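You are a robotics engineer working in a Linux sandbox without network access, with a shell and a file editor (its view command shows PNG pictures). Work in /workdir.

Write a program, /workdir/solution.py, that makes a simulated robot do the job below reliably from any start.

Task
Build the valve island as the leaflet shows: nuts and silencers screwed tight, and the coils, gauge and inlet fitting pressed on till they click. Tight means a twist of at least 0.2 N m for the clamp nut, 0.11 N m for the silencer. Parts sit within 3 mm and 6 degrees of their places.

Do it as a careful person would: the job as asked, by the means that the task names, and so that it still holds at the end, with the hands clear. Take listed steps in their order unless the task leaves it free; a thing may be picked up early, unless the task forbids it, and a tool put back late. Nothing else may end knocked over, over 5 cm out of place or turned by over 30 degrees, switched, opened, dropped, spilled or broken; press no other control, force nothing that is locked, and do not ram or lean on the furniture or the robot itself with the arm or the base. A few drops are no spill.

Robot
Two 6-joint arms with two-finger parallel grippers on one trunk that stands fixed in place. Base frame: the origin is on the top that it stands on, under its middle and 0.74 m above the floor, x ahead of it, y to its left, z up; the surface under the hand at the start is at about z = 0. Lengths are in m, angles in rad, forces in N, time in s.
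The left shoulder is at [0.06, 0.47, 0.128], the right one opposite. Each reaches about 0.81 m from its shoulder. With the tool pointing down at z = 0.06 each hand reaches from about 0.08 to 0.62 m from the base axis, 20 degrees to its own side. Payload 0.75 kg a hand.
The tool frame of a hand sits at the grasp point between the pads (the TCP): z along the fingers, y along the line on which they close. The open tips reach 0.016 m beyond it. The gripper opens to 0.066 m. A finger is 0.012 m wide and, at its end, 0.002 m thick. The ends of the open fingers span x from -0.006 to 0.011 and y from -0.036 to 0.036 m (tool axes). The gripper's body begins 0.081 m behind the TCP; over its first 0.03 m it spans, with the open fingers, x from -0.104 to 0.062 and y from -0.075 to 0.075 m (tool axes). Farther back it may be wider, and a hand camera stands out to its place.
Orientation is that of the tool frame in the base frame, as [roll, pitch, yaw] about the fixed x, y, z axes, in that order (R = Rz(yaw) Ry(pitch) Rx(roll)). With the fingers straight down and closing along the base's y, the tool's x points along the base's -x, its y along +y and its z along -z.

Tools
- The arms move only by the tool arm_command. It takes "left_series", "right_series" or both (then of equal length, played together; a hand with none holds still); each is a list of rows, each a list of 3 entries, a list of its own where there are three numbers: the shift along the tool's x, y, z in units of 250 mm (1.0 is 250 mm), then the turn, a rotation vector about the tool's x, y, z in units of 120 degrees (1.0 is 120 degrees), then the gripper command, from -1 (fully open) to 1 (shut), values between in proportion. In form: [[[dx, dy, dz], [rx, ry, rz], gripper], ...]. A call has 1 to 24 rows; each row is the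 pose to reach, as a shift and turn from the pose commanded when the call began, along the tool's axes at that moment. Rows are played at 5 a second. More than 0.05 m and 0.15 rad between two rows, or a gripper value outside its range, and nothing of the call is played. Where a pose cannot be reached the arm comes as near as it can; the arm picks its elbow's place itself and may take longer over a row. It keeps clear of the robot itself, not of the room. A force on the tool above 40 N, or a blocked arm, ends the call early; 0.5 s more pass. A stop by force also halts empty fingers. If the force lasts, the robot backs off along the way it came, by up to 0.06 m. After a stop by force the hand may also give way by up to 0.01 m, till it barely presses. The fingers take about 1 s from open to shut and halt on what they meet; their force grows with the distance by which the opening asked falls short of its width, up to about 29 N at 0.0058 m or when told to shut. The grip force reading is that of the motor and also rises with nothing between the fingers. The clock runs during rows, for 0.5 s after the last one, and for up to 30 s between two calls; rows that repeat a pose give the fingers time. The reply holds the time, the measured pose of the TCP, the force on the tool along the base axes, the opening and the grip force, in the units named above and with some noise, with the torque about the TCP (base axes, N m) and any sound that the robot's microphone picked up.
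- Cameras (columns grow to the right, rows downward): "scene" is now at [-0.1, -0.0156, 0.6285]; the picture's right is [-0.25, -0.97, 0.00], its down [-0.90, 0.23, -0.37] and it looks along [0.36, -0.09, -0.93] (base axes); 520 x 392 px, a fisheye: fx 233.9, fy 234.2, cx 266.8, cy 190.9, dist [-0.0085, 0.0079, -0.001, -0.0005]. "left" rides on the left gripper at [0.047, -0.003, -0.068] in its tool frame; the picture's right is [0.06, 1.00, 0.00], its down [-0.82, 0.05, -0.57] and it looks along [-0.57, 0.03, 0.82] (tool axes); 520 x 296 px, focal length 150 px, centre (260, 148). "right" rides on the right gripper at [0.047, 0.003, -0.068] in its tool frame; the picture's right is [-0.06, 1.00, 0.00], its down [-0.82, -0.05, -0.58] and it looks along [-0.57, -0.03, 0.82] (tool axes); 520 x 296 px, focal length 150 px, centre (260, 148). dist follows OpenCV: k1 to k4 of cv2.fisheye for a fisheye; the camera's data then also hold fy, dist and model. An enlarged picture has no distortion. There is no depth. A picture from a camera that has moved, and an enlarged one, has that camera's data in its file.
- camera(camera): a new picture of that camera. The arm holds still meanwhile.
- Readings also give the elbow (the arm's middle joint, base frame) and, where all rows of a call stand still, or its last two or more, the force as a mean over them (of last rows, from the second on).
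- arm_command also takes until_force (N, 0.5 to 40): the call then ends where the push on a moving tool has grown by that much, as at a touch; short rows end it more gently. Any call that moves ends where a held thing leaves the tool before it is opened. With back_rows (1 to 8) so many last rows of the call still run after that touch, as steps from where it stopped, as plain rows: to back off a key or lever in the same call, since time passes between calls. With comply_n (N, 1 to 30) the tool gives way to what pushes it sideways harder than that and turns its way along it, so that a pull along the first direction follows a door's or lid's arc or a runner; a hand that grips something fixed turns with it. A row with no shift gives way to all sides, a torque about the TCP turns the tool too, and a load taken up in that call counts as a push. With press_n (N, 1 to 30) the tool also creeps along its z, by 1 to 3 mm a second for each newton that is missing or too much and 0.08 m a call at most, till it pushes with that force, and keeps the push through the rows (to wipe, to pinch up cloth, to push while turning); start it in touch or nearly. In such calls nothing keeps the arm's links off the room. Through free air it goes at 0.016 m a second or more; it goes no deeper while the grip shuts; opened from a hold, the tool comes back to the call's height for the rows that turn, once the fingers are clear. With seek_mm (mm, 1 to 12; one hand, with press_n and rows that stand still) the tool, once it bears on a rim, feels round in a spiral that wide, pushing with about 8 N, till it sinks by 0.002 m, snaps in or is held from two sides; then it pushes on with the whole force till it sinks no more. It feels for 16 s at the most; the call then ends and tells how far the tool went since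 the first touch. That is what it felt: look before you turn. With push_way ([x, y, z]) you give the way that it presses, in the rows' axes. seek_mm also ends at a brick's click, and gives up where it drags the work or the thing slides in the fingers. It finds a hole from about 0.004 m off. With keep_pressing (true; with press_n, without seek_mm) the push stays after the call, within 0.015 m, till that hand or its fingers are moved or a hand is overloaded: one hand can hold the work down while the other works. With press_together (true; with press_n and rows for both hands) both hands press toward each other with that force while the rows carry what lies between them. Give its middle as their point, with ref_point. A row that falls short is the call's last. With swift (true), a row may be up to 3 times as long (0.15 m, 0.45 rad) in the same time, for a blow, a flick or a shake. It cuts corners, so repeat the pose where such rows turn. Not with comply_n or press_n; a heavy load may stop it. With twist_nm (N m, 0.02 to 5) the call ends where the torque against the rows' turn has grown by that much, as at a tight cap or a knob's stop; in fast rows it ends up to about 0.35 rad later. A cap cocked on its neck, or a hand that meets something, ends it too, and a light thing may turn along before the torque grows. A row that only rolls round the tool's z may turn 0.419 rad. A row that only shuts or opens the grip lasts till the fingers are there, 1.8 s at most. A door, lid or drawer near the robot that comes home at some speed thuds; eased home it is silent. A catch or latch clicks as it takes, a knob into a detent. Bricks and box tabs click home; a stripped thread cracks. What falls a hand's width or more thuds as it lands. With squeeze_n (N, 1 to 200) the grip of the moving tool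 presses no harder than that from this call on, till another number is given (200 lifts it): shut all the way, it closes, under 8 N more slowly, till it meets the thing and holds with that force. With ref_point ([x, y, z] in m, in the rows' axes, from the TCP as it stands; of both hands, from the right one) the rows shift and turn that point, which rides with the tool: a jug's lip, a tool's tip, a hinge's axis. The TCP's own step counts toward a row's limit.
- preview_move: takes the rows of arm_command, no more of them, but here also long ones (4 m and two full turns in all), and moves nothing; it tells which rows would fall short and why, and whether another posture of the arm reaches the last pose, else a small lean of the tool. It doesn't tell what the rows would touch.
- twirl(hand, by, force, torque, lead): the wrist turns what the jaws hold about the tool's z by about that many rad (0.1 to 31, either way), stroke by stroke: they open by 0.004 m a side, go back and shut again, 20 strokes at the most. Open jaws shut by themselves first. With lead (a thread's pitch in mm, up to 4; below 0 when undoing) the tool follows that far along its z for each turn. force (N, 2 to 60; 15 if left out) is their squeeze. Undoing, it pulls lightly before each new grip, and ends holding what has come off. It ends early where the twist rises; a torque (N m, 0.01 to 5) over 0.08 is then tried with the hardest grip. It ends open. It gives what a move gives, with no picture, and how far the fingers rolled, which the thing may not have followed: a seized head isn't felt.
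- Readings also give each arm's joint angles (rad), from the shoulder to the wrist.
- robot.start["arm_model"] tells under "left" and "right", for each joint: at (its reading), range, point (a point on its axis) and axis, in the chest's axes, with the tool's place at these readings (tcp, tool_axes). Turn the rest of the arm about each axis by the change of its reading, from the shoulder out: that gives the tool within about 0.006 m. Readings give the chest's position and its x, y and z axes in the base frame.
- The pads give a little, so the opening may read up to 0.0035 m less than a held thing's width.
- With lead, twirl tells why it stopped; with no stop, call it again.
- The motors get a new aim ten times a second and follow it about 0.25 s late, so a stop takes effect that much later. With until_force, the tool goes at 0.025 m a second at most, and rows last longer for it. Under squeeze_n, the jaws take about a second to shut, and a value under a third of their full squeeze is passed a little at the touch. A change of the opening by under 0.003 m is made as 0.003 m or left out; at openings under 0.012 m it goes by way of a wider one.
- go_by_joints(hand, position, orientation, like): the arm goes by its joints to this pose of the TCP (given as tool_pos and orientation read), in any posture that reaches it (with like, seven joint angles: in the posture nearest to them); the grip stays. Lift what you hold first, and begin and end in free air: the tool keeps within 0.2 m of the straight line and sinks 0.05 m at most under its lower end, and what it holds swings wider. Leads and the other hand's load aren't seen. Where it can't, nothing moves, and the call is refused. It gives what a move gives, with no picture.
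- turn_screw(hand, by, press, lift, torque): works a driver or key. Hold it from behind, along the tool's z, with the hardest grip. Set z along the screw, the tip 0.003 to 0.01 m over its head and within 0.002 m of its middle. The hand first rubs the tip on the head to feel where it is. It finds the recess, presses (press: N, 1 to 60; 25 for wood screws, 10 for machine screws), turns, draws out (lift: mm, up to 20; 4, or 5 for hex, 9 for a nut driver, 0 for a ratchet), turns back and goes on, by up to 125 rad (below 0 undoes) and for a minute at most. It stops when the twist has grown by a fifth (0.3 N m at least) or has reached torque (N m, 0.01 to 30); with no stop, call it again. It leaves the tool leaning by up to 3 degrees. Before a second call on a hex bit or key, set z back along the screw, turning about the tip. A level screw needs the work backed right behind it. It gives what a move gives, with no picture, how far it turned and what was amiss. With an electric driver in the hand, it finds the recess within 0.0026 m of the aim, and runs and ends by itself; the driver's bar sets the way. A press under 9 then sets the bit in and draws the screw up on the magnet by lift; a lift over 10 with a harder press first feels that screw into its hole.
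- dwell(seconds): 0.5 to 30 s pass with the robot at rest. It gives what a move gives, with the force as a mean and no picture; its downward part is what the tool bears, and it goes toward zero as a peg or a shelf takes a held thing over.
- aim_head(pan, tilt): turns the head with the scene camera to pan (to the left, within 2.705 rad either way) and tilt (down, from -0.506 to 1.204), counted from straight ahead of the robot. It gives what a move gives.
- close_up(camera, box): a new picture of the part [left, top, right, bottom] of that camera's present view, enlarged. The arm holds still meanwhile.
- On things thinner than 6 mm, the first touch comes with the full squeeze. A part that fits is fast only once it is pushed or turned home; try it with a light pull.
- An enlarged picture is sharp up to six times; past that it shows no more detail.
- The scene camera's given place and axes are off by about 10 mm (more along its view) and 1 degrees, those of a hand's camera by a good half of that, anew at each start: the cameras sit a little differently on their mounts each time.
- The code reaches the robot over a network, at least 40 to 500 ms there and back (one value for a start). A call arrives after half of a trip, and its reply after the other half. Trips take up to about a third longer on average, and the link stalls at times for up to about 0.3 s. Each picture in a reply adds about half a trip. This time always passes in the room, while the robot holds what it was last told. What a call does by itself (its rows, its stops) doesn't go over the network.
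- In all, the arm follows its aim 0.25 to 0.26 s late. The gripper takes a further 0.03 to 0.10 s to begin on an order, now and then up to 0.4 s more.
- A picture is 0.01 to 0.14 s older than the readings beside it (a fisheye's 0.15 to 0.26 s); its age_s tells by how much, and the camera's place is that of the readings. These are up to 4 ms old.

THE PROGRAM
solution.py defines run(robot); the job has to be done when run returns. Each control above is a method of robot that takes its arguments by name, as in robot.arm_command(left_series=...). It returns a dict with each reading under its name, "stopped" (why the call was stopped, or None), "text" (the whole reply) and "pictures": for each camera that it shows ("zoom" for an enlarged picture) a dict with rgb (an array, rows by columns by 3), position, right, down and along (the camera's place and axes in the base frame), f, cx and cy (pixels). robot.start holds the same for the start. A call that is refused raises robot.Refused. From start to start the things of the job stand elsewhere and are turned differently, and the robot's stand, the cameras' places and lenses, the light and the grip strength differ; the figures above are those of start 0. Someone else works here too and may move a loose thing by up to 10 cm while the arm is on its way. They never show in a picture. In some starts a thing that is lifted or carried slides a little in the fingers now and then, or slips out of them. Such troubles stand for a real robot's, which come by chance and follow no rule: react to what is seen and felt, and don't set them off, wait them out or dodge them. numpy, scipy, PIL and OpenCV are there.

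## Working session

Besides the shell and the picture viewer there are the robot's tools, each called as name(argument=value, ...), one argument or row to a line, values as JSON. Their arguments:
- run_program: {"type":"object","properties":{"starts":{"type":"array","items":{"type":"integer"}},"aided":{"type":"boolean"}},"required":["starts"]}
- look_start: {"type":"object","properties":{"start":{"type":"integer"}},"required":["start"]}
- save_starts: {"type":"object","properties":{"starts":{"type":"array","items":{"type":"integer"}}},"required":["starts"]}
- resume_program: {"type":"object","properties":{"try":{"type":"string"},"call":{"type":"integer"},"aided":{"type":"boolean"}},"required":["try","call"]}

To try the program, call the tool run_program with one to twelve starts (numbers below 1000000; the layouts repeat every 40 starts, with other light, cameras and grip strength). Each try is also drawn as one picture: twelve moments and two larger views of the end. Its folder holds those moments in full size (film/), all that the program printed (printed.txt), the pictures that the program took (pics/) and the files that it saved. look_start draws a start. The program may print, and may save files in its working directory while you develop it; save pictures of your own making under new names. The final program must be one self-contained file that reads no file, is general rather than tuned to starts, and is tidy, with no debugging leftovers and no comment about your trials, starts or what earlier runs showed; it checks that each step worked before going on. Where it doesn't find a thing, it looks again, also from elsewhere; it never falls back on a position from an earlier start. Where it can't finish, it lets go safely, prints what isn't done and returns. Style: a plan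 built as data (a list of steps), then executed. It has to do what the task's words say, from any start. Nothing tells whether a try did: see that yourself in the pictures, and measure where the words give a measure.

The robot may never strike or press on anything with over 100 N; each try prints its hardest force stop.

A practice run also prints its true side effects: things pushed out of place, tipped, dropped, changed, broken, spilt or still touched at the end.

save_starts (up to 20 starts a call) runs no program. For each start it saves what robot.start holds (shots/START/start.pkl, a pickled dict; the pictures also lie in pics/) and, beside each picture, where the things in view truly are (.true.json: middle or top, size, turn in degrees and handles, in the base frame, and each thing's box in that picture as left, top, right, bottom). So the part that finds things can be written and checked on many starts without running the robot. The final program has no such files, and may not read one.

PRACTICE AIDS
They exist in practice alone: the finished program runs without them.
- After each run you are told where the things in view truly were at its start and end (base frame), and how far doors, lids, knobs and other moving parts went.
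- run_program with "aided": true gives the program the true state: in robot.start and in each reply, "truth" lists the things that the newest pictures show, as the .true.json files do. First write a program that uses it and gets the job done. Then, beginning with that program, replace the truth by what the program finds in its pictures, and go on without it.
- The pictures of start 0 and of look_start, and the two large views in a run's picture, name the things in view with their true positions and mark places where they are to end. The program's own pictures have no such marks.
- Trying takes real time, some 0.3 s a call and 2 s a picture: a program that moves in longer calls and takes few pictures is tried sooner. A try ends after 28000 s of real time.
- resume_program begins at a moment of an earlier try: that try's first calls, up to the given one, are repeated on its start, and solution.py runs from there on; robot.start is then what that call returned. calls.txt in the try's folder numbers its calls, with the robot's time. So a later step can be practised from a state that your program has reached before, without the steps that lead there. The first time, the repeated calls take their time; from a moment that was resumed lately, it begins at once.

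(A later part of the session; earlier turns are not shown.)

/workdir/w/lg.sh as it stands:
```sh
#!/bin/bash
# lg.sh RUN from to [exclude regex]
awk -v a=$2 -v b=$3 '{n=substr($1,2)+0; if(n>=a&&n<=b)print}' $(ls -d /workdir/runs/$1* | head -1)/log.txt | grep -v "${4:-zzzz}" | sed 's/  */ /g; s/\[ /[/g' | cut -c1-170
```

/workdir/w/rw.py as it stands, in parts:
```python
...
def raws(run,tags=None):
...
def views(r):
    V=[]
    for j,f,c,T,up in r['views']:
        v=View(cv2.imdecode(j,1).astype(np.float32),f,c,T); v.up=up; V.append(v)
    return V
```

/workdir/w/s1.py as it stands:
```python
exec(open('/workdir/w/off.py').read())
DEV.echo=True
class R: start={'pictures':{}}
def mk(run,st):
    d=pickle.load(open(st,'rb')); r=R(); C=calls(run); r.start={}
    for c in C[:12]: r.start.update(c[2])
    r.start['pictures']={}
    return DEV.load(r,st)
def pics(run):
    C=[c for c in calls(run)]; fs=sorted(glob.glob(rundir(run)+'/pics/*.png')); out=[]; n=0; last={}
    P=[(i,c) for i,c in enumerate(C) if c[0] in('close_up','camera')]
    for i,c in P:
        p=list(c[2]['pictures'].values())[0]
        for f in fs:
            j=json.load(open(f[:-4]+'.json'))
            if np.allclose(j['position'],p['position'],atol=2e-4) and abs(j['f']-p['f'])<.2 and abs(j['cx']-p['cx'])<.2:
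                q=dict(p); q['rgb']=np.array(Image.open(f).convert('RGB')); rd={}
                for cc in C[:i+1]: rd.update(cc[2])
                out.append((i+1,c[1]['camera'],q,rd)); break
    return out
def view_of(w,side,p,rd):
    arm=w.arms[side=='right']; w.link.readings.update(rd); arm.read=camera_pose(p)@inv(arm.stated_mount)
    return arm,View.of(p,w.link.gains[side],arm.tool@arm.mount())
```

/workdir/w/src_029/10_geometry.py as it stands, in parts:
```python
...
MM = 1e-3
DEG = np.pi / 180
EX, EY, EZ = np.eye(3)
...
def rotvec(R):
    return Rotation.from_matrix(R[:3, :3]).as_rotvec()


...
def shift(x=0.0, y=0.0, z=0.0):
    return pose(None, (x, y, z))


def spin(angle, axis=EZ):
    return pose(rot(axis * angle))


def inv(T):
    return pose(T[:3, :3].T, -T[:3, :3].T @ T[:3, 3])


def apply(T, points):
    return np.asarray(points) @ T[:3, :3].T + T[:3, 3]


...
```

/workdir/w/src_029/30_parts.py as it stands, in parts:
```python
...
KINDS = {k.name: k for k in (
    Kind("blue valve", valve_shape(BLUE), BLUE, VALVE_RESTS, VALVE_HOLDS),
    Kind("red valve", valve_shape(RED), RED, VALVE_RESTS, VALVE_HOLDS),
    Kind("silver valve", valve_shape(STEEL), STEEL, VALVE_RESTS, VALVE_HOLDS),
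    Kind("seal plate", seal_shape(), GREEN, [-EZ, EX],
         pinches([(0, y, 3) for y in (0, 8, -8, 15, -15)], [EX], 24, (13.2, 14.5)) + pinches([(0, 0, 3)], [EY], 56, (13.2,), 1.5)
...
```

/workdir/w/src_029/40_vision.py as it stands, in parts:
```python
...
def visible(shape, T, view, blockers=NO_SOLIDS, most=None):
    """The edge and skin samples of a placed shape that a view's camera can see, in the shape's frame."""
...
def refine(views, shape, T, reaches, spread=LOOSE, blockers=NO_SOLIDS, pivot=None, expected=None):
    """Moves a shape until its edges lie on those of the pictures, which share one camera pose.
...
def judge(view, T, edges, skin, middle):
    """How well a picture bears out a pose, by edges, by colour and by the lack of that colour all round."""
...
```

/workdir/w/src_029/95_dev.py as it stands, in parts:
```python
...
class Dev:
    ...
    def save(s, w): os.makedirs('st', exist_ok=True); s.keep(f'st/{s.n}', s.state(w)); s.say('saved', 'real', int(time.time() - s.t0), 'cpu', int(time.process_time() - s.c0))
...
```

View /workdir/w/a.png

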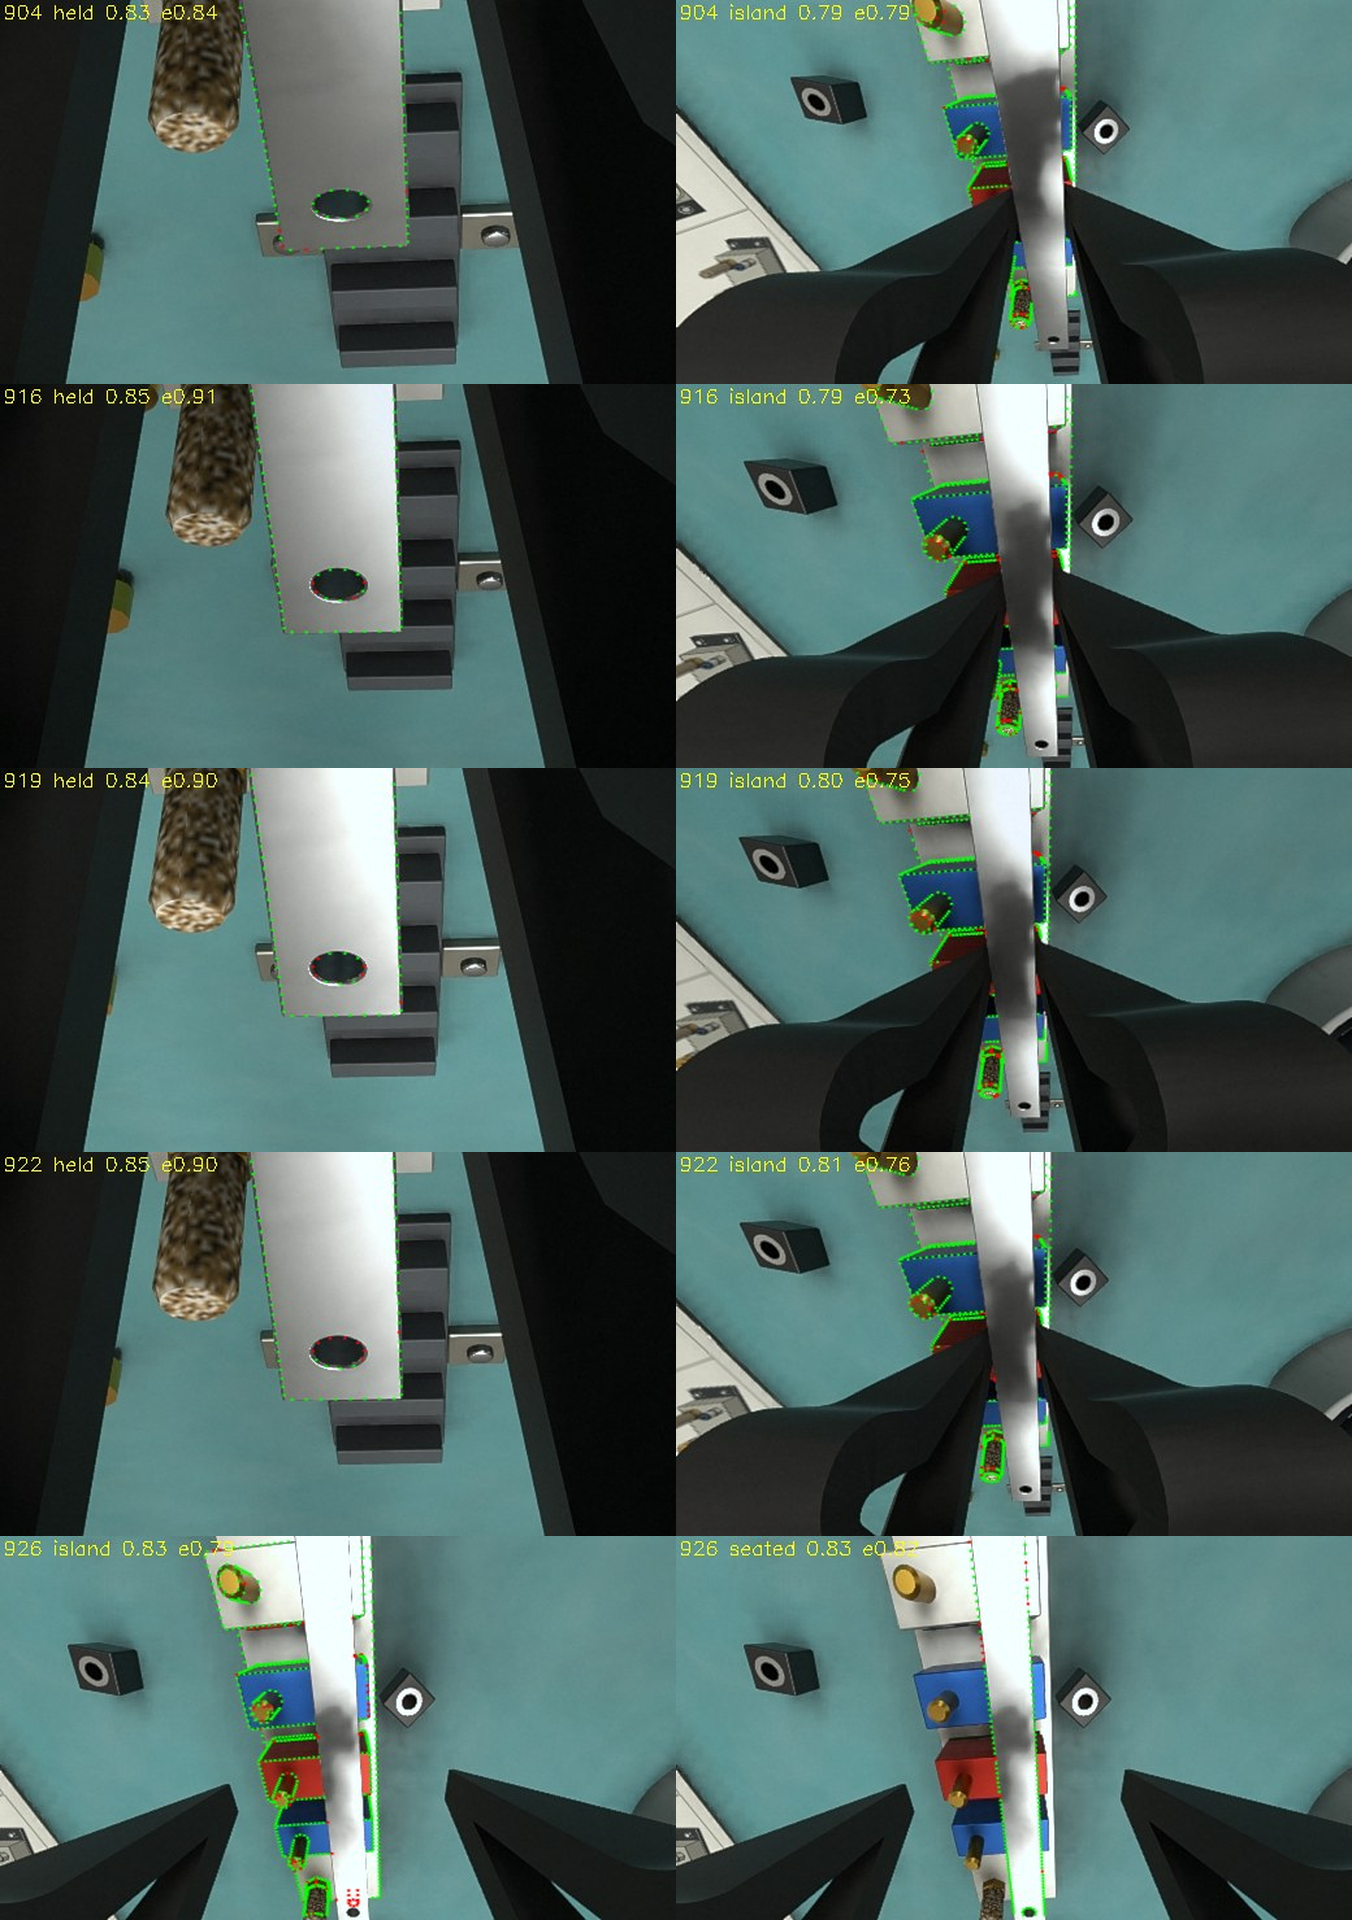

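```bash
cd /workdir; sed -n 1,303p src/60_arm.py
```

```text
# ---------------------------------------------------------------- the robot

FULL_OPENING = 0.066
STICTION = np.array([3.0, 13.0, 6.5, 3.5, 4.0, 3.5]) * 1e-3      # how far a joint trails its aim, rad
LEAD_SHARE = np.array([0.85, 0.9, 0.8, 0.85, 0.3, 0.8])
ERROR_SPREAD = np.r_[[0.05] * 6, [0.015] * 3, [0.005] * 3, [0.012] * 3]  # joint offsets, sag, camera mount


class Setback(Exception):
    """A move or a check went wrong; the step can be tried again."""


TROUBLES = (Setback, ValueError, ArithmeticError, cv2.error)    # the last three come of pictures that make no sense


class Link:
    """The robot's controls and its latest readings."""

    def __init__(self, robot):
        self.robot = robot
        self.readings, self.sounds = dict(robot.start), ""
        self.gains = {name: colour_gains(picture["rgb"]) for name, picture in robot.start["pictures"].items()}

    def call(self, control, **arguments):
        try:
            reply = getattr(self.robot, control)(**arguments)
        except self.robot.Refused as refusal:
            raise Setback(f"{control} was refused: {refusal}") from refusal
        self.readings.update(reply)
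        self.sounds += f" {reply.get('heard', '')}"
        DEV.call(control, arguments, reply)  #dev
        return reply

    @property
    def heard_click(self):
        return "snap" in self.sounds or "click" in self.sounds

    def picture(self, camera, box=None):
        if box is None:
            return self.call("camera", camera=camera)["pictures"][camera]
        return self.call("close_up", camera=camera, box=[float(v) for v in box])["pictures"]["zoom"]


@dataclass
class Sighting:
    """A known thing as a hand's camera saw it, kept to learn the arm's errors from."""
    joints: np.ndarray      # None for the hand's own fingers
    seen: np.ndarray        # the thing's pose in the camera's frame
    pivot: np.ndarray
    weight: np.ndarray


class Arm:
    """One arm with its hand and camera. Poses that go in and out are true ones, not the motors' readings."""

    def __init__(self, link, side):
        self.link, self.side, self.shoulder = link, side, SHOULDERS[side]
        self.errors = np.zeros(len(ERROR_SPREAD))
        self.sightings = []
        self.grip = FULL_OPENING
        self.aim = self.read = self.reading()
        self.slack = np.zeros(6)
        self.drift = np.eye(4)      # how far off its camera last saw the manifold
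        self.lens = link.robot.start["pictures"][side]
        self.mounts = [inv(self.read) @ camera_pose(self.lens)]
        self.stated_mount = self.mounts[0]
        self.fresh = False

    def reading(self):
        r = self.link.readings
        return pose(Rotation.from_euler("xyz", r[self.side + "_orientation"]).as_matrix(), r[self.side + "_tool_pos"])

    @property
    def opening(self):
        return self.link.readings[self.side + "_opening"]

    @property
    def force(self):
        return np.array(self.link.readings[self.side + "_ft_force"])

    @property
    def twist(self):
        """The torque with which the hand turns what it holds clockwise."""
        return -float(np.dot(self.link.readings[self.side + "_wrist_torque"], self.read[:3, 2]))

    @property
    def joints(self):
        return self.joints_of(self.read)

    def joints_of(self, T):
        wrist = T[:3, 3] - HAND * T[:3, 2] - self.shoulder
        excess = max(0.0, norm(wrist) - (UPPER + FORE - 1e-5))
        return inverse(self.shoulder, shift(*(-excess * unit(wrist))) @ T)

    def deviation(self, q, errors=None):
        """By how much the joints truly stand off their readings."""
        e = self.errors if errors is None else errors
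        pitch = q[..., 1] + q[..., 2] - np.pi / 2
        result = e[:6] + 0 * q
        result[..., 1] += e[6] * (np.sin(q[..., 1] + ELBOW_SET) - 0.6)
        result[..., 3] += e[7] * np.sin(q[..., 3]) * np.sin(q[..., 4])
        result[..., 4] += e[8] * np.cos(pitch + q[..., 4])
        return result

    def tool_at(self, q, errors=None):
        return forward(self.shoulder, q + self.deviation(q, errors))

    @property
    def tool(self):
        return self.tool_at(self.joints)

    def mount(self, errors=None):
        return self.stated_mount @ twist((self.errors if errors is None else errors)[9:])

    def solve(self, T):
        """The joint readings at which the tool truly has this pose, or these poses."""
        q = inverse(self.shoulder, T)
        return q - self.deviation(q - self.errors[:6])

    def effort(self, T):
        """How awkward it is to hold these poses; infinite where the arm cannot."""
        q = self.solve(T)
        room = np.minimum(q - JOINT_LOW, JOINT_HIGH - q)
        bend = q[..., 2] + min(self.errors[2], 0)
        fine = (room > 0.07).all(-1) & (bend > 0.5) & (q[..., 4] > 0.35) & (np.abs(q[..., 0]) < 2.3) & (np.abs(q[..., 3]) < 1.5)
        return np.where(fine, 2 * ramp(bend, 1.0, 0.4) + ramp(room.min(-1), 0.3, 0) + 0.1 * np.abs(q[..., 5]), np.inf)

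    # -- moving

    def rows(self, aims, opening):
        grip = float(np.clip(1 - 2 * opening / FULL_OPENING, -1, 1))
        steps = [untwist(inv(self.aim) @ T) for T in aims]
        return {self.side + "_series": [[(s[:3] / 0.25).tolist(), (s[3:] / (120 * DEG)).tolist(), grip] for s in steps]}

    def play(self, aims, **options):
        """Sends poses as the motors count them; returns the last reply."""
        for first in range(0, len(aims), 24):
            batch = aims[first:first + 24]
            reply = self.link.call("arm_command", **self.rows(batch, self.grip), **options)
            self.aim, self.read, self.fresh = batch[-1], self.reading(), True
            if reply["stopped"] or "press_n" in options or "out of reach" in reply["text"]:
                self.resume()
                break
        return reply

    def may_descend(self, T, height, opening):
        """Asks the robot whether its own body lets the hand come down from a height to a pose."""
        stops = self.solve(np.array([shift(z=z) @ T for z in (height + 0.02, height, height / 2, -2 * MM)]))
        if np.isnan(stops).any():
            return False
        stops = [*np.linspace(self.joints, stops[0], 6)[1:], *(stops[1:] + np.sign(np.diff(stops, axis=0)) * STICTION)]
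        text = self.link.call("preview_move", **self.rows([forward(self.shoulder, q) for q in stops], opening))["text"]
        short = re.search(r"short: rows? ([^(]*)", text)
        return not short or max(map(int, re.findall(r"\d+", short[1])), default=0) <= len(stops) - 3

    def resume(self):
        """Takes up the pose in which a stop or one of the robot's own routines has left the arm."""
        self.aim = self.read = self.reading()
        self.slack = np.zeros(6)

    def between(self, stops, pace):
        """Rows that lead through joint angles at a share of the top speed, and slow down at the end."""
        aims, start = [], self.joints_of(self.aim)
        for end in stops:
            probes = [forward(self.shoulder, start + (end - start) * t) for t in np.linspace(0, 1, 5)]
            longest = np.max([gap(a, b) for a, b in zip(probes, probes[1:])], 0) * 4
            count = int(max(longest[0] / 0.046, longest[1] / 0.138, np.abs(end - start).max() / 0.16) / pace) + 1
            shares = np.arange(1, count + 1) / count
            if end is stops[-1] and longest[0] / count > 5 * MM:
                shares = np.r_[shares[:-1], 1 - 0.4 / count, 1 - 0.12 / count, 1]
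            aims += [forward(self.shoulder, start + (end - start) * t) for t in shares]
            start = end
        return aims

    def run(self, stops, pace=1.0, hold=0, free=True, **options):
        """Goes through joint readings, with the aim led by as much as the joints will trail."""
        led, before, lead = [], self.joints, self.slack
        for q in stops:
            change, before = q - before, q
            lead = np.where(np.abs(change) > 4e-4, np.sign(change) * STICTION * LEAD_SHARE, lead)
            led.append(q + lead)
        aims = self.between(led, pace)
        reply = self.play(aims + aims[-1:] * hold, **options)
        if reply["stopped"] and free:
            raise Setback(f"the {self.side} arm was stopped: {reply['stopped']}")
        if free:
            far = (np.abs(change) > 3 * STICTION) & (np.arange(6) != 4) & (self.aim is aims[-1])
            lag = np.clip(self.joints_of(self.aim) - self.joints, -STICTION, STICTION)
            self.slack = np.where(far, np.sign(change) * STICTION, lag)
            self.aim = forward(self.shoulder, self.joints + self.slack)
        return reply

    def straight(self, start, end):
        """Joint readings along a straight line of the tool; the first step is short, to take up the slack."""
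        distance, angle = gap(start, end)
        count = int(max(distance / 0.035, angle / 0.3)) + 1
        shares = np.arange(1, count + 1) / count
        turn = rotvec(start[:3, :3].T @ end[:3, :3])
        stops = [self.solve(pose(start[:3, :3] @ rot(turn * t), start[:3, 3] + (end - start)[:3, 3] * t))
                 for t in (np.r_[1.5 * MM / distance, shares] if distance > 4 * MM else shares)]
        if np.isnan(stops).any():
            raise Setback(f"the {self.side} arm cannot reach there")
        return stops

    def line(self, T, pace=0.5, **options):
        return self.run(self.straight(self.tool, T), pace, **options)

    def settle(self, T, point=(0, 0, 0), across=0.4 * MM, along=1.0 * MM, yaw=0.5 * DEG, tries=5):
        """Brings a point that rides with the tool to where it is at pose T; the light joints do the fine work."""
        for attempt in range(tries + 1):
            q, tool = self.joints, self.tool
            lever = tool[:3, :3] @ point
            error = np.r_[apply(T, point) - apply(tool, point), rotvec(T[:3, :3] @ tool[:3, :3].T)]
            coarse = abs(error[2]) > along or norm(error[3:5]) > 1.0 * DEG
            if attempt == tries or not coarse and norm(error[:2]) < across and abs(error[5]) < yaw:
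                return error
            J = forward(self.shoulder, q + self.deviation(q), True)[1]
            J[:3] += np.cross(J[3:].T, lever).T
            weights = 1 / np.array([0.1 * MM, 0.1 * MM, 0.3 * MM if coarse else 1.0, 0.5 * DEG, 0.5 * DEG, 0.1 * DEG])
            used = np.array([True, coarse, coarse, True, True, True])
            step = np.zeros(6)
            step[used] = np.linalg.lstsq(J[:, used] * weights[:, None], error * weights, rcond=None)[0]
            self.run([q + step], pace=0.1, hold=3)

    def set_grip(self, opening, rows=1):
        self.grip = min(opening, FULL_OPENING)
        return self.play([self.aim] * rows)

    # -- seeing

    def look(self, around=None):
        """A picture with the camera's true pose; enlarged to the given points, if any."""
        box = None
        if around is not None:
            wide = View.of(self.lens, np.ones(3), self.tool @ self.mount())
            uv = np.clip(wide.project(around), 0, wide.size)
            size = np.clip((np.ptp(uv, axis=0) / wide.size).max() * 1.1, 0.17, 1) * wide.size
            corner = np.clip((uv.min(0) + uv.max(0) - size) / 2, 0, wide.size - size)
            box = (*corner, *(corner + size))
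        picture = self.link.picture(self.side, box)
        if self.fresh and len(self.mounts) < 30:
            self.mounts.append(inv(self.read) @ camera_pose(picture))
            self.stated_mount = self.mounts[0] @ twist(np.median([untwist(inv(self.mounts[0]) @ M) for M in self.mounts], 0))
        self.read, self.fresh = camera_pose(picture) @ inv(self.stated_mount), False
        return View.of(picture, self.link.gains[self.side], self.tool @ self.mount())

    def pieces(self):
        """The hand and the links as convex pieces."""
        _, _, elbow, wrist = forward(self.shoulder, self.joints, True)
        return ([apply(self.tool, corners) for corners in hand_pieces(self.opening)]
                + [np.vstack([ball(end, 0.04), ball(elbow, 0.04)]) for end in (self.shoulder, wrist)])

    def fingers(self, view):
        """The fingers as pieces that hide things in one of this hand's pictures."""
        return moved_solids(finger_solids(self.opening), view.T @ inv(self.mount()))

    def note(self, view, fit, pivot, of_fingers=False):
        """Keeps a good fit of the manifold or of the fingers for the next calibration."""
        floor = np.array([0.25 * MM] * 3 + [0.1 * DEG] * 3) * (1 if of_fingers else 1.6)
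        spread = np.linalg.inv(fit.information + np.diag(1 / LOOSE ** 2)) + np.diag(floor ** 2)
        weight = np.linalg.cholesky(np.linalg.inv(spread)).T
        self.sightings.append(Sighting(None if of_fingers else self.joints, inv(view.T) @ fit.T, pivot, weight))

    def misfits(self, errors, manifold):
        result, mount = [errors / ERROR_SPREAD], self.mount(errors)
        for s in self.sightings:
            known = np.eye(4) if s.joints is None else manifold
            T = (np.eye(4) if s.joints is None else self.tool_at(s.joints, errors)) @ mount @ s.seen
            turn = cv2.Rodrigues(T[:3, :3] @ known[:3, :3].T)[0].ravel()
            result.append(s.weight @ np.r_[apply(T, s.pivot) - apply(known, s.pivot), turn])
        return np.concatenate(result)

    def study_fingers(self, view):
        """Learns from the fingertips in a picture how the camera truly sits on the hand."""
        view, shape, tips = view.at(self.mount()), finger_edges(self.opening), EZ * 0.012
        shape.skin = table_of(np.array(mirrored([[0.004, self.opening / 2 + 0.004, 0]]))[:, 0], unit(EX - EZ), 1, BLACK)
        fit = locate([view], shape, tips, [shift(*(view.eye - tips) * k) for k in (-0.1, -0.05, 0, 0.05, 0.1)],
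                     0.014, 1.2 * MM, [0.01] * 3 + [0.8 * DEG] * 3, finest=0.8, level=unit(view.eye - tips))
        DEV.show("fingers", view, shape, fit)  #dev
        if fit.edges > 0.55:
            self.note(view, fit, tips, of_fingers=True)


def calibrate(arms, manifold):
    """Fits the arms' errors and the manifold's place to all sightings; returns the manifold's pose."""
    n = len(ERROR_SPREAD)

    def placed(x):
        return pose(rot(EZ * x[-1]) @ manifold[:3, :3], manifold[:3, 3] + x[-4:-1])

    def misfits(x):
        level = (manifold[2, 3] + x[-2] - MANIFOLD_TOP * MM) / (0.5 * MM)
        return np.concatenate([arm.misfits(x[k * n:k * n + n], placed(x)) for k, arm in enumerate(arms)]
                              + [[level], x[-4:] / (0.015, 0.015, 1, 0.02)])

    start = np.concatenate([arm.errors for arm in arms] + [np.zeros(4)])
    x = least_squares(misfits, start, x_scale=0.01, loss="soft_l1", f_scale=2, max_nfev=15).x
    for k, arm in enumerate(arms):
        arm.errors = x[k * n:k * n + n]
    DEV.say("calibrated", *[np.r_[a.errors[:9] / DEG, a.errors[9:12] / MM, a.errors[12:] / DEG] for a in arms], DEV.mmdeg(placed(x)), "rms", misfits(x).std())  #dev
    return placed(x)
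```

```bash
cd /workdir; python3 - <<'E'
from PIL import Image
import glob
fs=[]
for s,n in ((24,604),(27,715),(28,556),(25,1144)):
    L=[f for f in sorted(glob.glob(f'runs/029_start{s}/dbg/*.jpg')) if int(f.split('/')[-1][:4])==n]; print(L); fs+=L[:2]
ims=[Image.open(f) for f in fs]; W=Image.new('RGB',(1040,296*4))
for k,i in enumerate(ims): W.paste(i,((k%2)*520,(k//2)*296))
W.save('w/a.png')
E
w/lg.sh 029_start24 596 612 saved | cut -c1-130;  w/lg.sh 029_start27 712 722 saved | cut -c1-130
```

```text
['runs/029_start24/dbg/0604_137_held.jpg', 'runs/029_start24/dbg/0604_138_island.jpg']
['runs/029_start27/dbg/0715_148_held.jpg', 'runs/029_start27/dbg/0715_149_island.jpg']
['runs/029_start28/dbg/0556_137_held.jpg', 'runs/029_start28/dbg/0556_138_island.jpg']
['runs/029_start25/dbg/1144_150_island.jpg', 'runs/029_start25/dbg/1144_151_seated.jpg']
[596 948s] lowered 3.07 [-0.22 -0.31 22.3 0.11 0.17 0.26] [-1.4 3.1 2.9]
[597 949s] lowered 4.17 [-0.34 -0.29 21.33 0.11 0.28 0.24] [-0.4 1.4 5.8]
[598 953s] > arm_command {'press_n': 8, 'seek_mm': 4} the left tool went since the first touch: [0.0001, 0.0006, -0.0057] | stoppe
[599 954s] > arm_command {'until_force': 1} stopped in row 4 (left hand): the force on the tool changed by as much as was asked
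[599 954s] pushed 1 [-2.0, 5.0, -2.0] [292.97 -28.66 101.63]
[599 954s] FELT [0.17 -0.36 15.79 0.12 0.46 0.28]
[600 955s] lowered -0.4 [0.2 -0.14 14.61 0.01 0.46 0.3 ] [0.1 1.2 2.9]
[601 957s] lowered 5.4 [0.17 -0.16 14.25 0.01 0.59 0.4 ] [-1.6 5.4 14.4]
[602 958s] lowered 2.27 [0.16 -0.28 14.27 -0.1 0.59 0.37] [-1.7 3.8 9. ]
[604 958s] eyelet [105. 151. 151. 154. 153. 112. 94. 121. 136.] [-17. -8. -8. 1. 1. 3. -3. 9. 16.]
[604 958s] held 0.72 [-6.01 -0.05 -1.54] [0.63 2.53 -0.11]
[604 958s] island 1 0.77 799.16 [0.43 -0.26 -0.56] [-0.28 0.59 -0.02]
[604 958s] off [6.51 -1.2 14.3 -0.41 3.22 0.61]
[604 958s] SETBACK the clamp bar does not go down to its seat
[605 961s] hop clamp bar left cost 5.58 legs 1 slant 12.53 checked 5 [457.08 42.24 0.78 -0.63 0.01 88.67] -> [291.55 -46.71 70. 0.
[609 964s] eyelet [54. 81. 81. 199. 200. 201. 138. 132. 139.] [-16. -7. -6. -0. -0. -0. 4. 8. 14.]
[609 964s] held 0.81 [5.21 0.03 1.59] [-0.3 1.39 -0.04]
[609 964s] island 1 0.75 613.87 [0.22 -0.07 -0.09] [-0.26 0.38 -0.13]
[609 964s] off [-6.12 -0.58 44.56 0.27 1.34 0.2 ]
[712 1150s] lowered 1.71 [-0.67 -0.22 10.02 -0.07 -0.18 -0.21] [-0.1 -1.7 6. ]
[713 1151s] lowered 2.29 [-0.57 -0.22 10.01 -0.07 -0.18 -0.21] [1. -1.8 6.9]
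[715 1151s] eyelet [131. 130. 130. 139. 141. 142. 146. 147. 120.] [-8. -8. -8. 1. 1. 2. 8. 8. 17.]
[715 1151s] held 0.71 [-15.99 -0.42 3.78] [0.23 -1.03 -0.51]
[715 1151s] island 1 0.7 951.72 [-0.17 0.3 -0.82] [0.2 -0.1 0.01]
[715 1151s] off [14.27 0.81 7.75 -0.37 -1.27 0.06]
[715 1151s] SETBACK the clamp bar does not go down to its seat
[716 1155s] hop clamp bar right cost 0.3 legs 1 slant 0.66 checked 4 [489.5 -207.27 0.67 -0.65 -0.85 71.56] -> [286.97 -101.54 69.
[720 1165s] eyelet [70. 86. 85. 197. 198. 197. 98. 106. 97.] [-18. -11. -11. -2. -2. -2. 3. 5. 12.]
[720 1165s] held 0.78 [15. 0.25 -1.03] [-1.53 1.11 0.04]
[720 1165s] hop clamp bar right cost 0.32 legs 1 slant 1.4 checked 5 [489.5 -207.27 0.67 -0.65 -0.85 71.56] -> [286.97 -101.54 69.
```

View /workdir/w/a.png

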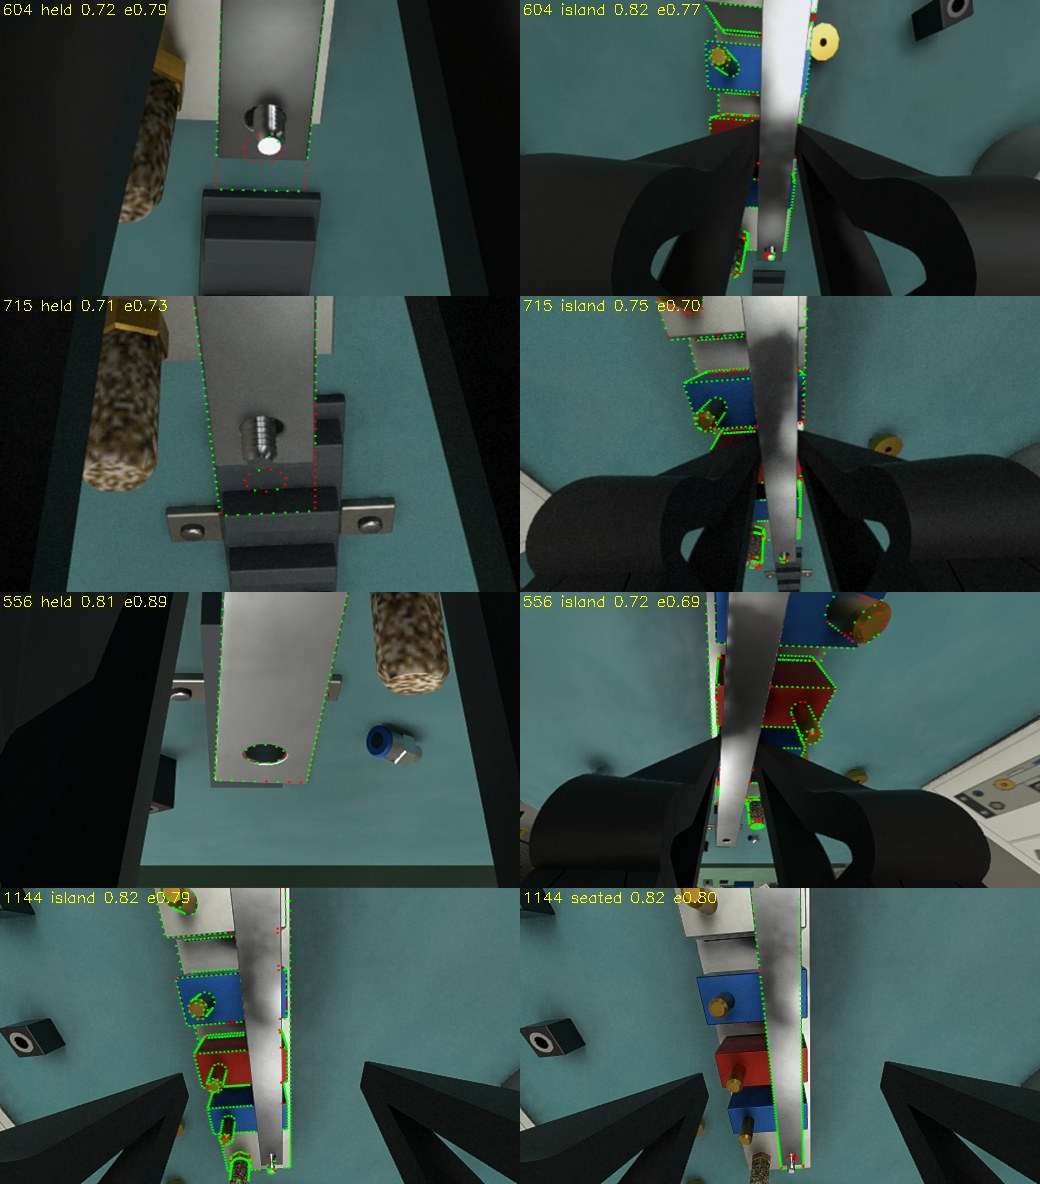

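```bash
cd /workdir; cat w/rw.py w/lib.py; sed -n '/^def refine/,/^def /p' src/40_vision.py
```

```text
exec(open('/workdir/w/s1.py').read())
def raws(run,tags=None):
    out=[]
    for d in sorted(glob.glob(f'/workdir/runs/{run}*')):
      if not os.path.exists(d+'/raw.pkl'): continue
      with open(d+'/raw.pkl','rb') as f:
        while True:
            try: r=pickle.load(f)
            except EOFError: break
            r['run']=os.path.basename(d)
            if tags is None or r['tag'] in tags: out.append(r)
    return out
def views(r):
    V=[]
    for j,f,c,T,up in r['views']:
        v=View(cv2.imdecode(j,1).astype(np.float32),f,c,T); v.up=up; V.append(v)
    return V
import glob
for _f in sorted(glob.glob('/workdir/src/[1-9]*.py'))+['/workdir/w/dbg.py']: exec(compile(open(_f).read(),_f,'exec'))
def refine(views, shape, T, reaches, spread=LOOSE, blockers=NO_SOLIDS, pivot=None, expected=None):
    """Moves a shape until its edges lie on those of the pictures, which share one camera pose.

    reaches are search widths in mm; spread tells how far the pose may stray from the expected one,
    along and about the axes in which the camera's pose is given; pivot is a point of the shape.
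    """
    pivot = shape.edge[:, :3].mean(0) if pivot is None else pivot
    expected = T if expected is None else expected
    stiffness, information = np.diag(1 / np.asarray(spread) ** 2), np.zeros((6, 6))
    if shape.rolls:
        across = np.eye(3) - np.outer(T[:3, 2], T[:3, 2])
        stiffness[3:, 3:] = across @ stiffness[3:, 3:] @ across + 20 * np.eye(3)
    for stage, reach in enumerate(reaches):
        if stage in (0, 2):
            edges, skin = visible(shape, T, views[0], blockers)
        matches, middle = [], apply(T, pivot)
        for view in views:
            view = view.coarse(middle, reach * MM / 3.5)
            scale = view.scale(middle) * MM
            matches.append((view, max(1.5, reach * scale), np.hypot(0.4, 0.12 * scale), match_edges(view, T, edges, max(1.5, reach * scale))))
        for tightness in (0.6, 0.45, 0.33):
            middle = apply(T, pivot)
            information, pull = np.zeros((6, 6)), np.zeros(6)
            for view, width, noise, (used, target, normal, _, strength) in matches:
                points = apply(T, used[:, :3])
                local = (points - view.eye) @ view.T[:3, :3]
                depth = np.maximum(local[:, 2:], 5e-3)
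                error = ((view.project(points) - target) * normal).sum(1)
                way = np.c_[normal, -(normal * local[:, :2]).sum(1) / depth[:, 0]] * view.f / depth @ view.T[:3, :3].T
                J = np.c_[way, np.cross(points - middle, way)]
                weight = strength * used[:, 9] / 6 / noise ** 2 / (1 + (error / max(1.5 * noise, tightness * width)) ** 2) ** 2
                information += J.T * weight @ J
                pull += J.T @ (weight * error)
            stray = np.r_[middle - apply(expected, pivot), rotvec(T[:3, :3] @ expected[:3, :3].T)]
            step = -np.linalg.solve(information + stiffness, pull + stiffness @ stray)
            T = shift(*(middle + step[:3])) @ pose(rot(step[3:])) @ shift(*-middle) @ T
    fit = judge(views[-1], T, edges, skin, apply(T, pivot))
    fit.score *= 0.5 + 0.5 * ramp(fit.seen, 15, 70)
    fit.information = information
    return fit


def judge(view, T, edges, skin, middle):
```

```bash
cd /workdir/w; export OMP_NUM_THREADS=1 OPENBLAS_NUM_THREADS=1; cat > g1.py <<'E'
exec(open('/workdir/w/rw.py').read())
kind=KINDS['clamp bar']
for run,ns in (('029_start27',(703,704,705,715,720)),('029_start24',(590,591,592,604,609)),('029_start30',(904,916,936)),('029_start28',(544,556)),('029_start25',range(1115,1141)),('029_start19',range(400,560))):
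  for r in raws(run,['held']):
    if r['kind']!='clamp bar' or r['n'] not in ns: continue
    V=views(r); T0=r['prior']; spread, pivot = [4 * MM, 1 * MM, 4 * MM, 2 * DEG, 6 * DEG, 4 * DEG], apply(inv(T0), EZ * 0.008)
    out=[]
    for a in (-9,-6,-3,0,3,6,9):
        T=shift(z=.012)@spin(a*DEG,EY)@shift(z=-.012)@T0
        f=refine(V[:1],kind.shape,T,(2.5, 1.8, 1.2, 0.8, 0.5, 0.4),spread,r['blockers'],pivot)
        out.append('%.2f:%.1f/%.0f,%.0f'%(f.score,rotvec(f.T@inv(T0))[1]/DEG,*((apply(f.T,pivot)-apply(T0,pivot))/MM)[[0,2]]))
    print(run[-2:],r['n'],' '.join(out))
E
python3 g1.py
```

```text
27 715 0.62:-7.3/-3,-1 0.64:-7.3/3,-0 0.68:-1.5/-12,3 0.71:-0.6/-8,3 0.72:-0.4/-0,3 0.62:0.1/3,3 0.54:6.7/0,-1
27 720 0.59:-6.4/-3,-3 0.61:-3.1/-11,-2 0.64:-0.8/-3,-1 0.67:0.2/2,-1 0.78:1.6/13,-1 0.78:1.5/13,-1 0.61:5.2/14,-1
24 590 0.68:-3.2/-9,-5 0.73:-0.5/-13,-4 0.67:-0.7/-5,-2 0.83:0.2/-0,-0 0.65:0.5/7,2 0.65:0.9/13,3 0.65:1.0/13,3
24 604 0.56:-2.6/-5,-5 0.60:-2.7/-2,-4 0.63:-1.4/-0,-3 0.71:2.3/-5,-2 0.72:2.7/3,0 0.72:2.7/3,0 0.63:3.0/7,1
24 609 0.65:-3.1/-12,-5 0.68:-2.9/-7,-3 0.72:0.7/-8,-1 0.74:0.7/-2,-0 0.81:1.8/4,1 0.81:1.7/4,1 0.65:2.8/11,3
30 904 0.58:-5.3/-10,-2 0.69:-2.8/-10,-1 0.75:0.2/-6,0 0.82:0.3/-1,0 0.70:1.0/6,0 0.70:1.4/9,0 0.83:0.4/-2,0
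30 916 0.84:-6.7/-2,-1 0.70:-6.2/3,0 0.70:-6.0/10,1 0.70:-6.0/10,1 0.70:-6.0/10,1 0.70:-5.9/10,1 0.70:-5.9/10,1
30 936 0.65:-4.8/-3,-5 0.69:-2.0/2,-6 0.69:-1.9/5,-5 0.73:2.1/-8,-1 0.80:3.2/1,-1 0.80:3.2/1,-1 0.70:3.6/7,-1
28 544 0.51:-4.5/-7,0 0.52:-4.2/-8,1 0.69:0.1/0,-0 0.69:0.1/0,-0 0.60:0.5/6,-1 0.58:1.3/9,-2 0.69:0.1/-0,-0
28 556 0.66:-4.7/-15,2 0.79:-3.6/-6,1 0.79:-3.6/-6,1 0.66:-2.9/5,-0 0.65:-2.9/5,-0 0.65:-2.8/5,-0 0.65:-2.8/5,-0
25 1118 0.65:-4.6/-4,-2 0.67:-3.9/-10,-0 0.77:-0.8/-4,0 0.83:0.3/-0,-0 0.70:0.7/8,-0 0.69:1.2/11,-0 0.69:0.5/6,-0
25 1134 0.60:-4.8/-0,-3 0.64:-4.5/5,-3 0.61:0.1/0,-4 0.61:1.6/-1,-2 0.63:6.6/-11,2 0.65:8.4/-6,2 0.68:8.9/-0,1
25 1137 0.64:-7.1/0,-3 0.59:-2.4/-13,2 0.68:-0.2/-6,1 0.69:0.3/-1,0 0.69:0.3/-1,0 0.68:0.3/-1,0 0.69:0.2/-1,0
25 1140 0.60:-6.9/1,-3 0.57:-3.0/-15,2 0.65:-0.3/-6,1 0.65:0.1/-1,0 0.65:0.2/-1,0 0.62:0.5/4,-1 0.60:0.5/4,-0
19 489 0.64:-0.2/-23,-4 0.65:-1.4/-13,-3 0.74:0.5/-5,-2 0.81:1.2/-2,-3 0.70:2.4/7,-3 0.81:1.3/-2,-3 0.70:1.8/3,-3
19 493 0.60:-6.0/-3,-3 0.69:-4.7/-2,-0 0.72:-0.4/-10,-1 0.82:0.3/-1,-0 0.73:1.2/4,0 0.71:1.7/7,0 0.72:1.4/3,0
19 504 0.63:-4.7/-10,-1 0.64:-1.6/-20,1 0.69:-0.6/-17,2 0.77:1.0/-5,3 0.82:1.7/0,3 0.81:1.7/0,3 0.81:1.7/0,3
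```

```bash
cd /workdir/w; export OMP_NUM_THREADS=1 OPENBLAS_NUM_THREADS=1; cat > g1.py <<'E'
exec(open('/workdir/w/rw.py').read())
kind=KINDS['clamp bar']
for run,ns in (('029_start27',(715,)),('029_start24',(590,591,592,604)),('029_start30',(904,916,919,936)),('029_start28',(544,556)),('029_start25',range(1115,1141)),('029_start19',range(490,560)),('029_start20',range(400,700)),('029_start21',range(400,700))):
  for r in raws(run,['held']):
    if r['kind']!='clamp bar' or r['n'] not in ns: continue
    V=views(r); T0=r['prior']; spread = [.7 * MM, 1 * MM, .7 * MM, 2 * DEG, 1.5 * DEG, 2 * DEG]
    P=np.array([2.5*MM,0,0]); P[2]=apply(T0,kind.centre)[2]; pivot=apply(inv(T0),P); out=[]
    for a in np.arange(-9,9.1,1.5):
        T=shift(*P)@spin(a*DEG,EY)@shift(*-P)@T0
        f=refine(V,kind.shape,T,(2.6, 2, 1.4, 0.9, 0.6),spread,r['blockers'],pivot); T=f.T
        c=[judge(z,T,*visible(kind.shape,T,z,r['blockers']),apply(T,pivot)) for z in V]
        out.append((c[-1].edges,c[0].edges,rotvec(f.T@inv(T0))[1]/DEG,*((apply(f.T,pivot)-P)/MM)[[0,2]]))
    out=sorted(out,key=lambda o:-o[0]-o[1]); u=[]
    for o in out:
        if all(abs(o[2]-p[2])>.8 for p in u): u.append(o)
    print(run[-2:],r['n'],len(V),'   '.join('%.2f %.2f: %.1f/%.0f,%.0f'%o for o in u[:3]))
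E
python3 g1.py
```

```text
27 715 2 0.70 0.71: 0.6/-0,2   0.60 0.64: -6.4/0,0   0.59 0.61: -8.1/-0,-0
24 590 2 0.93 0.91: -0.0/0,-0   0.57 0.61: -7.8/-1,-1   0.46 0.62: -5.6/-1,-1
24 604 2 0.85 0.78: 3.3/1,-0   0.66 0.74: 0.7/-2,-1   0.53 0.64: -0.4/-0,-1
30 904 2 0.89 0.83: -0.5/0,1   0.50 0.67: -2.2/-1,-0   0.46 0.64: 2.2/1,-0
30 916 2 0.94 0.88: -7.5/-1,-0   0.52 0.69: -5.1/1,-0   0.37 0.59: -3.1/1,-0
30 919 2 0.95 0.88: 0.1/-0,-0   0.51 0.69: 2.5/1,-0   0.52 0.68: -1.3/-1,-0
30 936 2 0.75 0.78: 3.5/0,-1   0.49 0.62: 0.1/-1,-1   0.46 0.62: 5.2/1,-1
28 544 2 0.82 0.73: 0.0/0,-0   0.48 0.61: 1.4/1,0   0.35 0.51: 3.1/0,1
28 556 2 0.93 0.84: -4.8/-2,0   0.58 0.70: -3.1/-0,0   0.46 0.68: -1.9/1,0
25 1118 2 0.91 0.88: 0.1/-0,-0   0.64 0.77: -1.7/-2,0   0.57 0.61: -5.9/-1,-1
25 1134 2 0.69 0.71: 9.0/0,-0   0.68 0.62: -5.2/0,0   0.67 0.59: -6.8/-0,-0
25 1137 2 0.66 0.72: 0.2/-0,-0   0.55 0.66: -1.8/-1,1   0.53 0.62: 1.9/1,-1
25 1140 2 0.68 0.73: 0.0/-0,0   0.55 0.66: -1.7/-1,1   0.54 0.61: 1.8/1,-1
19 493 2 0.89 0.83: 0.2/-0,-0   0.46 0.72: -0.9/-0,0   0.50 0.67: 1.9/0,0
19 504 2 0.63 0.78: 2.1/0,2   0.47 0.72: 0.8/-1,1   0.46 0.65: -1.1/-1,1
20 634 2 0.85 0.80: 0.5/0,-1   0.57 0.69: -0.9/-1,-1   0.51 0.59: -3.9/-0,-1
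20 637 2 0.88 0.81: -0.0/-0,0   0.55 0.70: -2.9/-1,0   0.51 0.61: -5.0/-0,-1
20 647 2 0.70 0.76: 1.1/0,-1   0.49 0.66: -0.2/-1,-1   0.48 0.66: 2.3/1,-0
21 497 2 0.93 0.86: -0.8/-1,1   0.56 0.67: -5.9/0,0   0.52 0.59: -7.3/-1,-1
21 504 2 0.93 0.87: -0.3/0,0   0.52 0.72: -2.2/-1,-1   0.40 0.61: 3.3/2,1
21 517 2 0.68 0.72: -2.1/1,0   0.53 0.58: -9.7/1,0   0.49 0.61: -3.2/-0,-0
```

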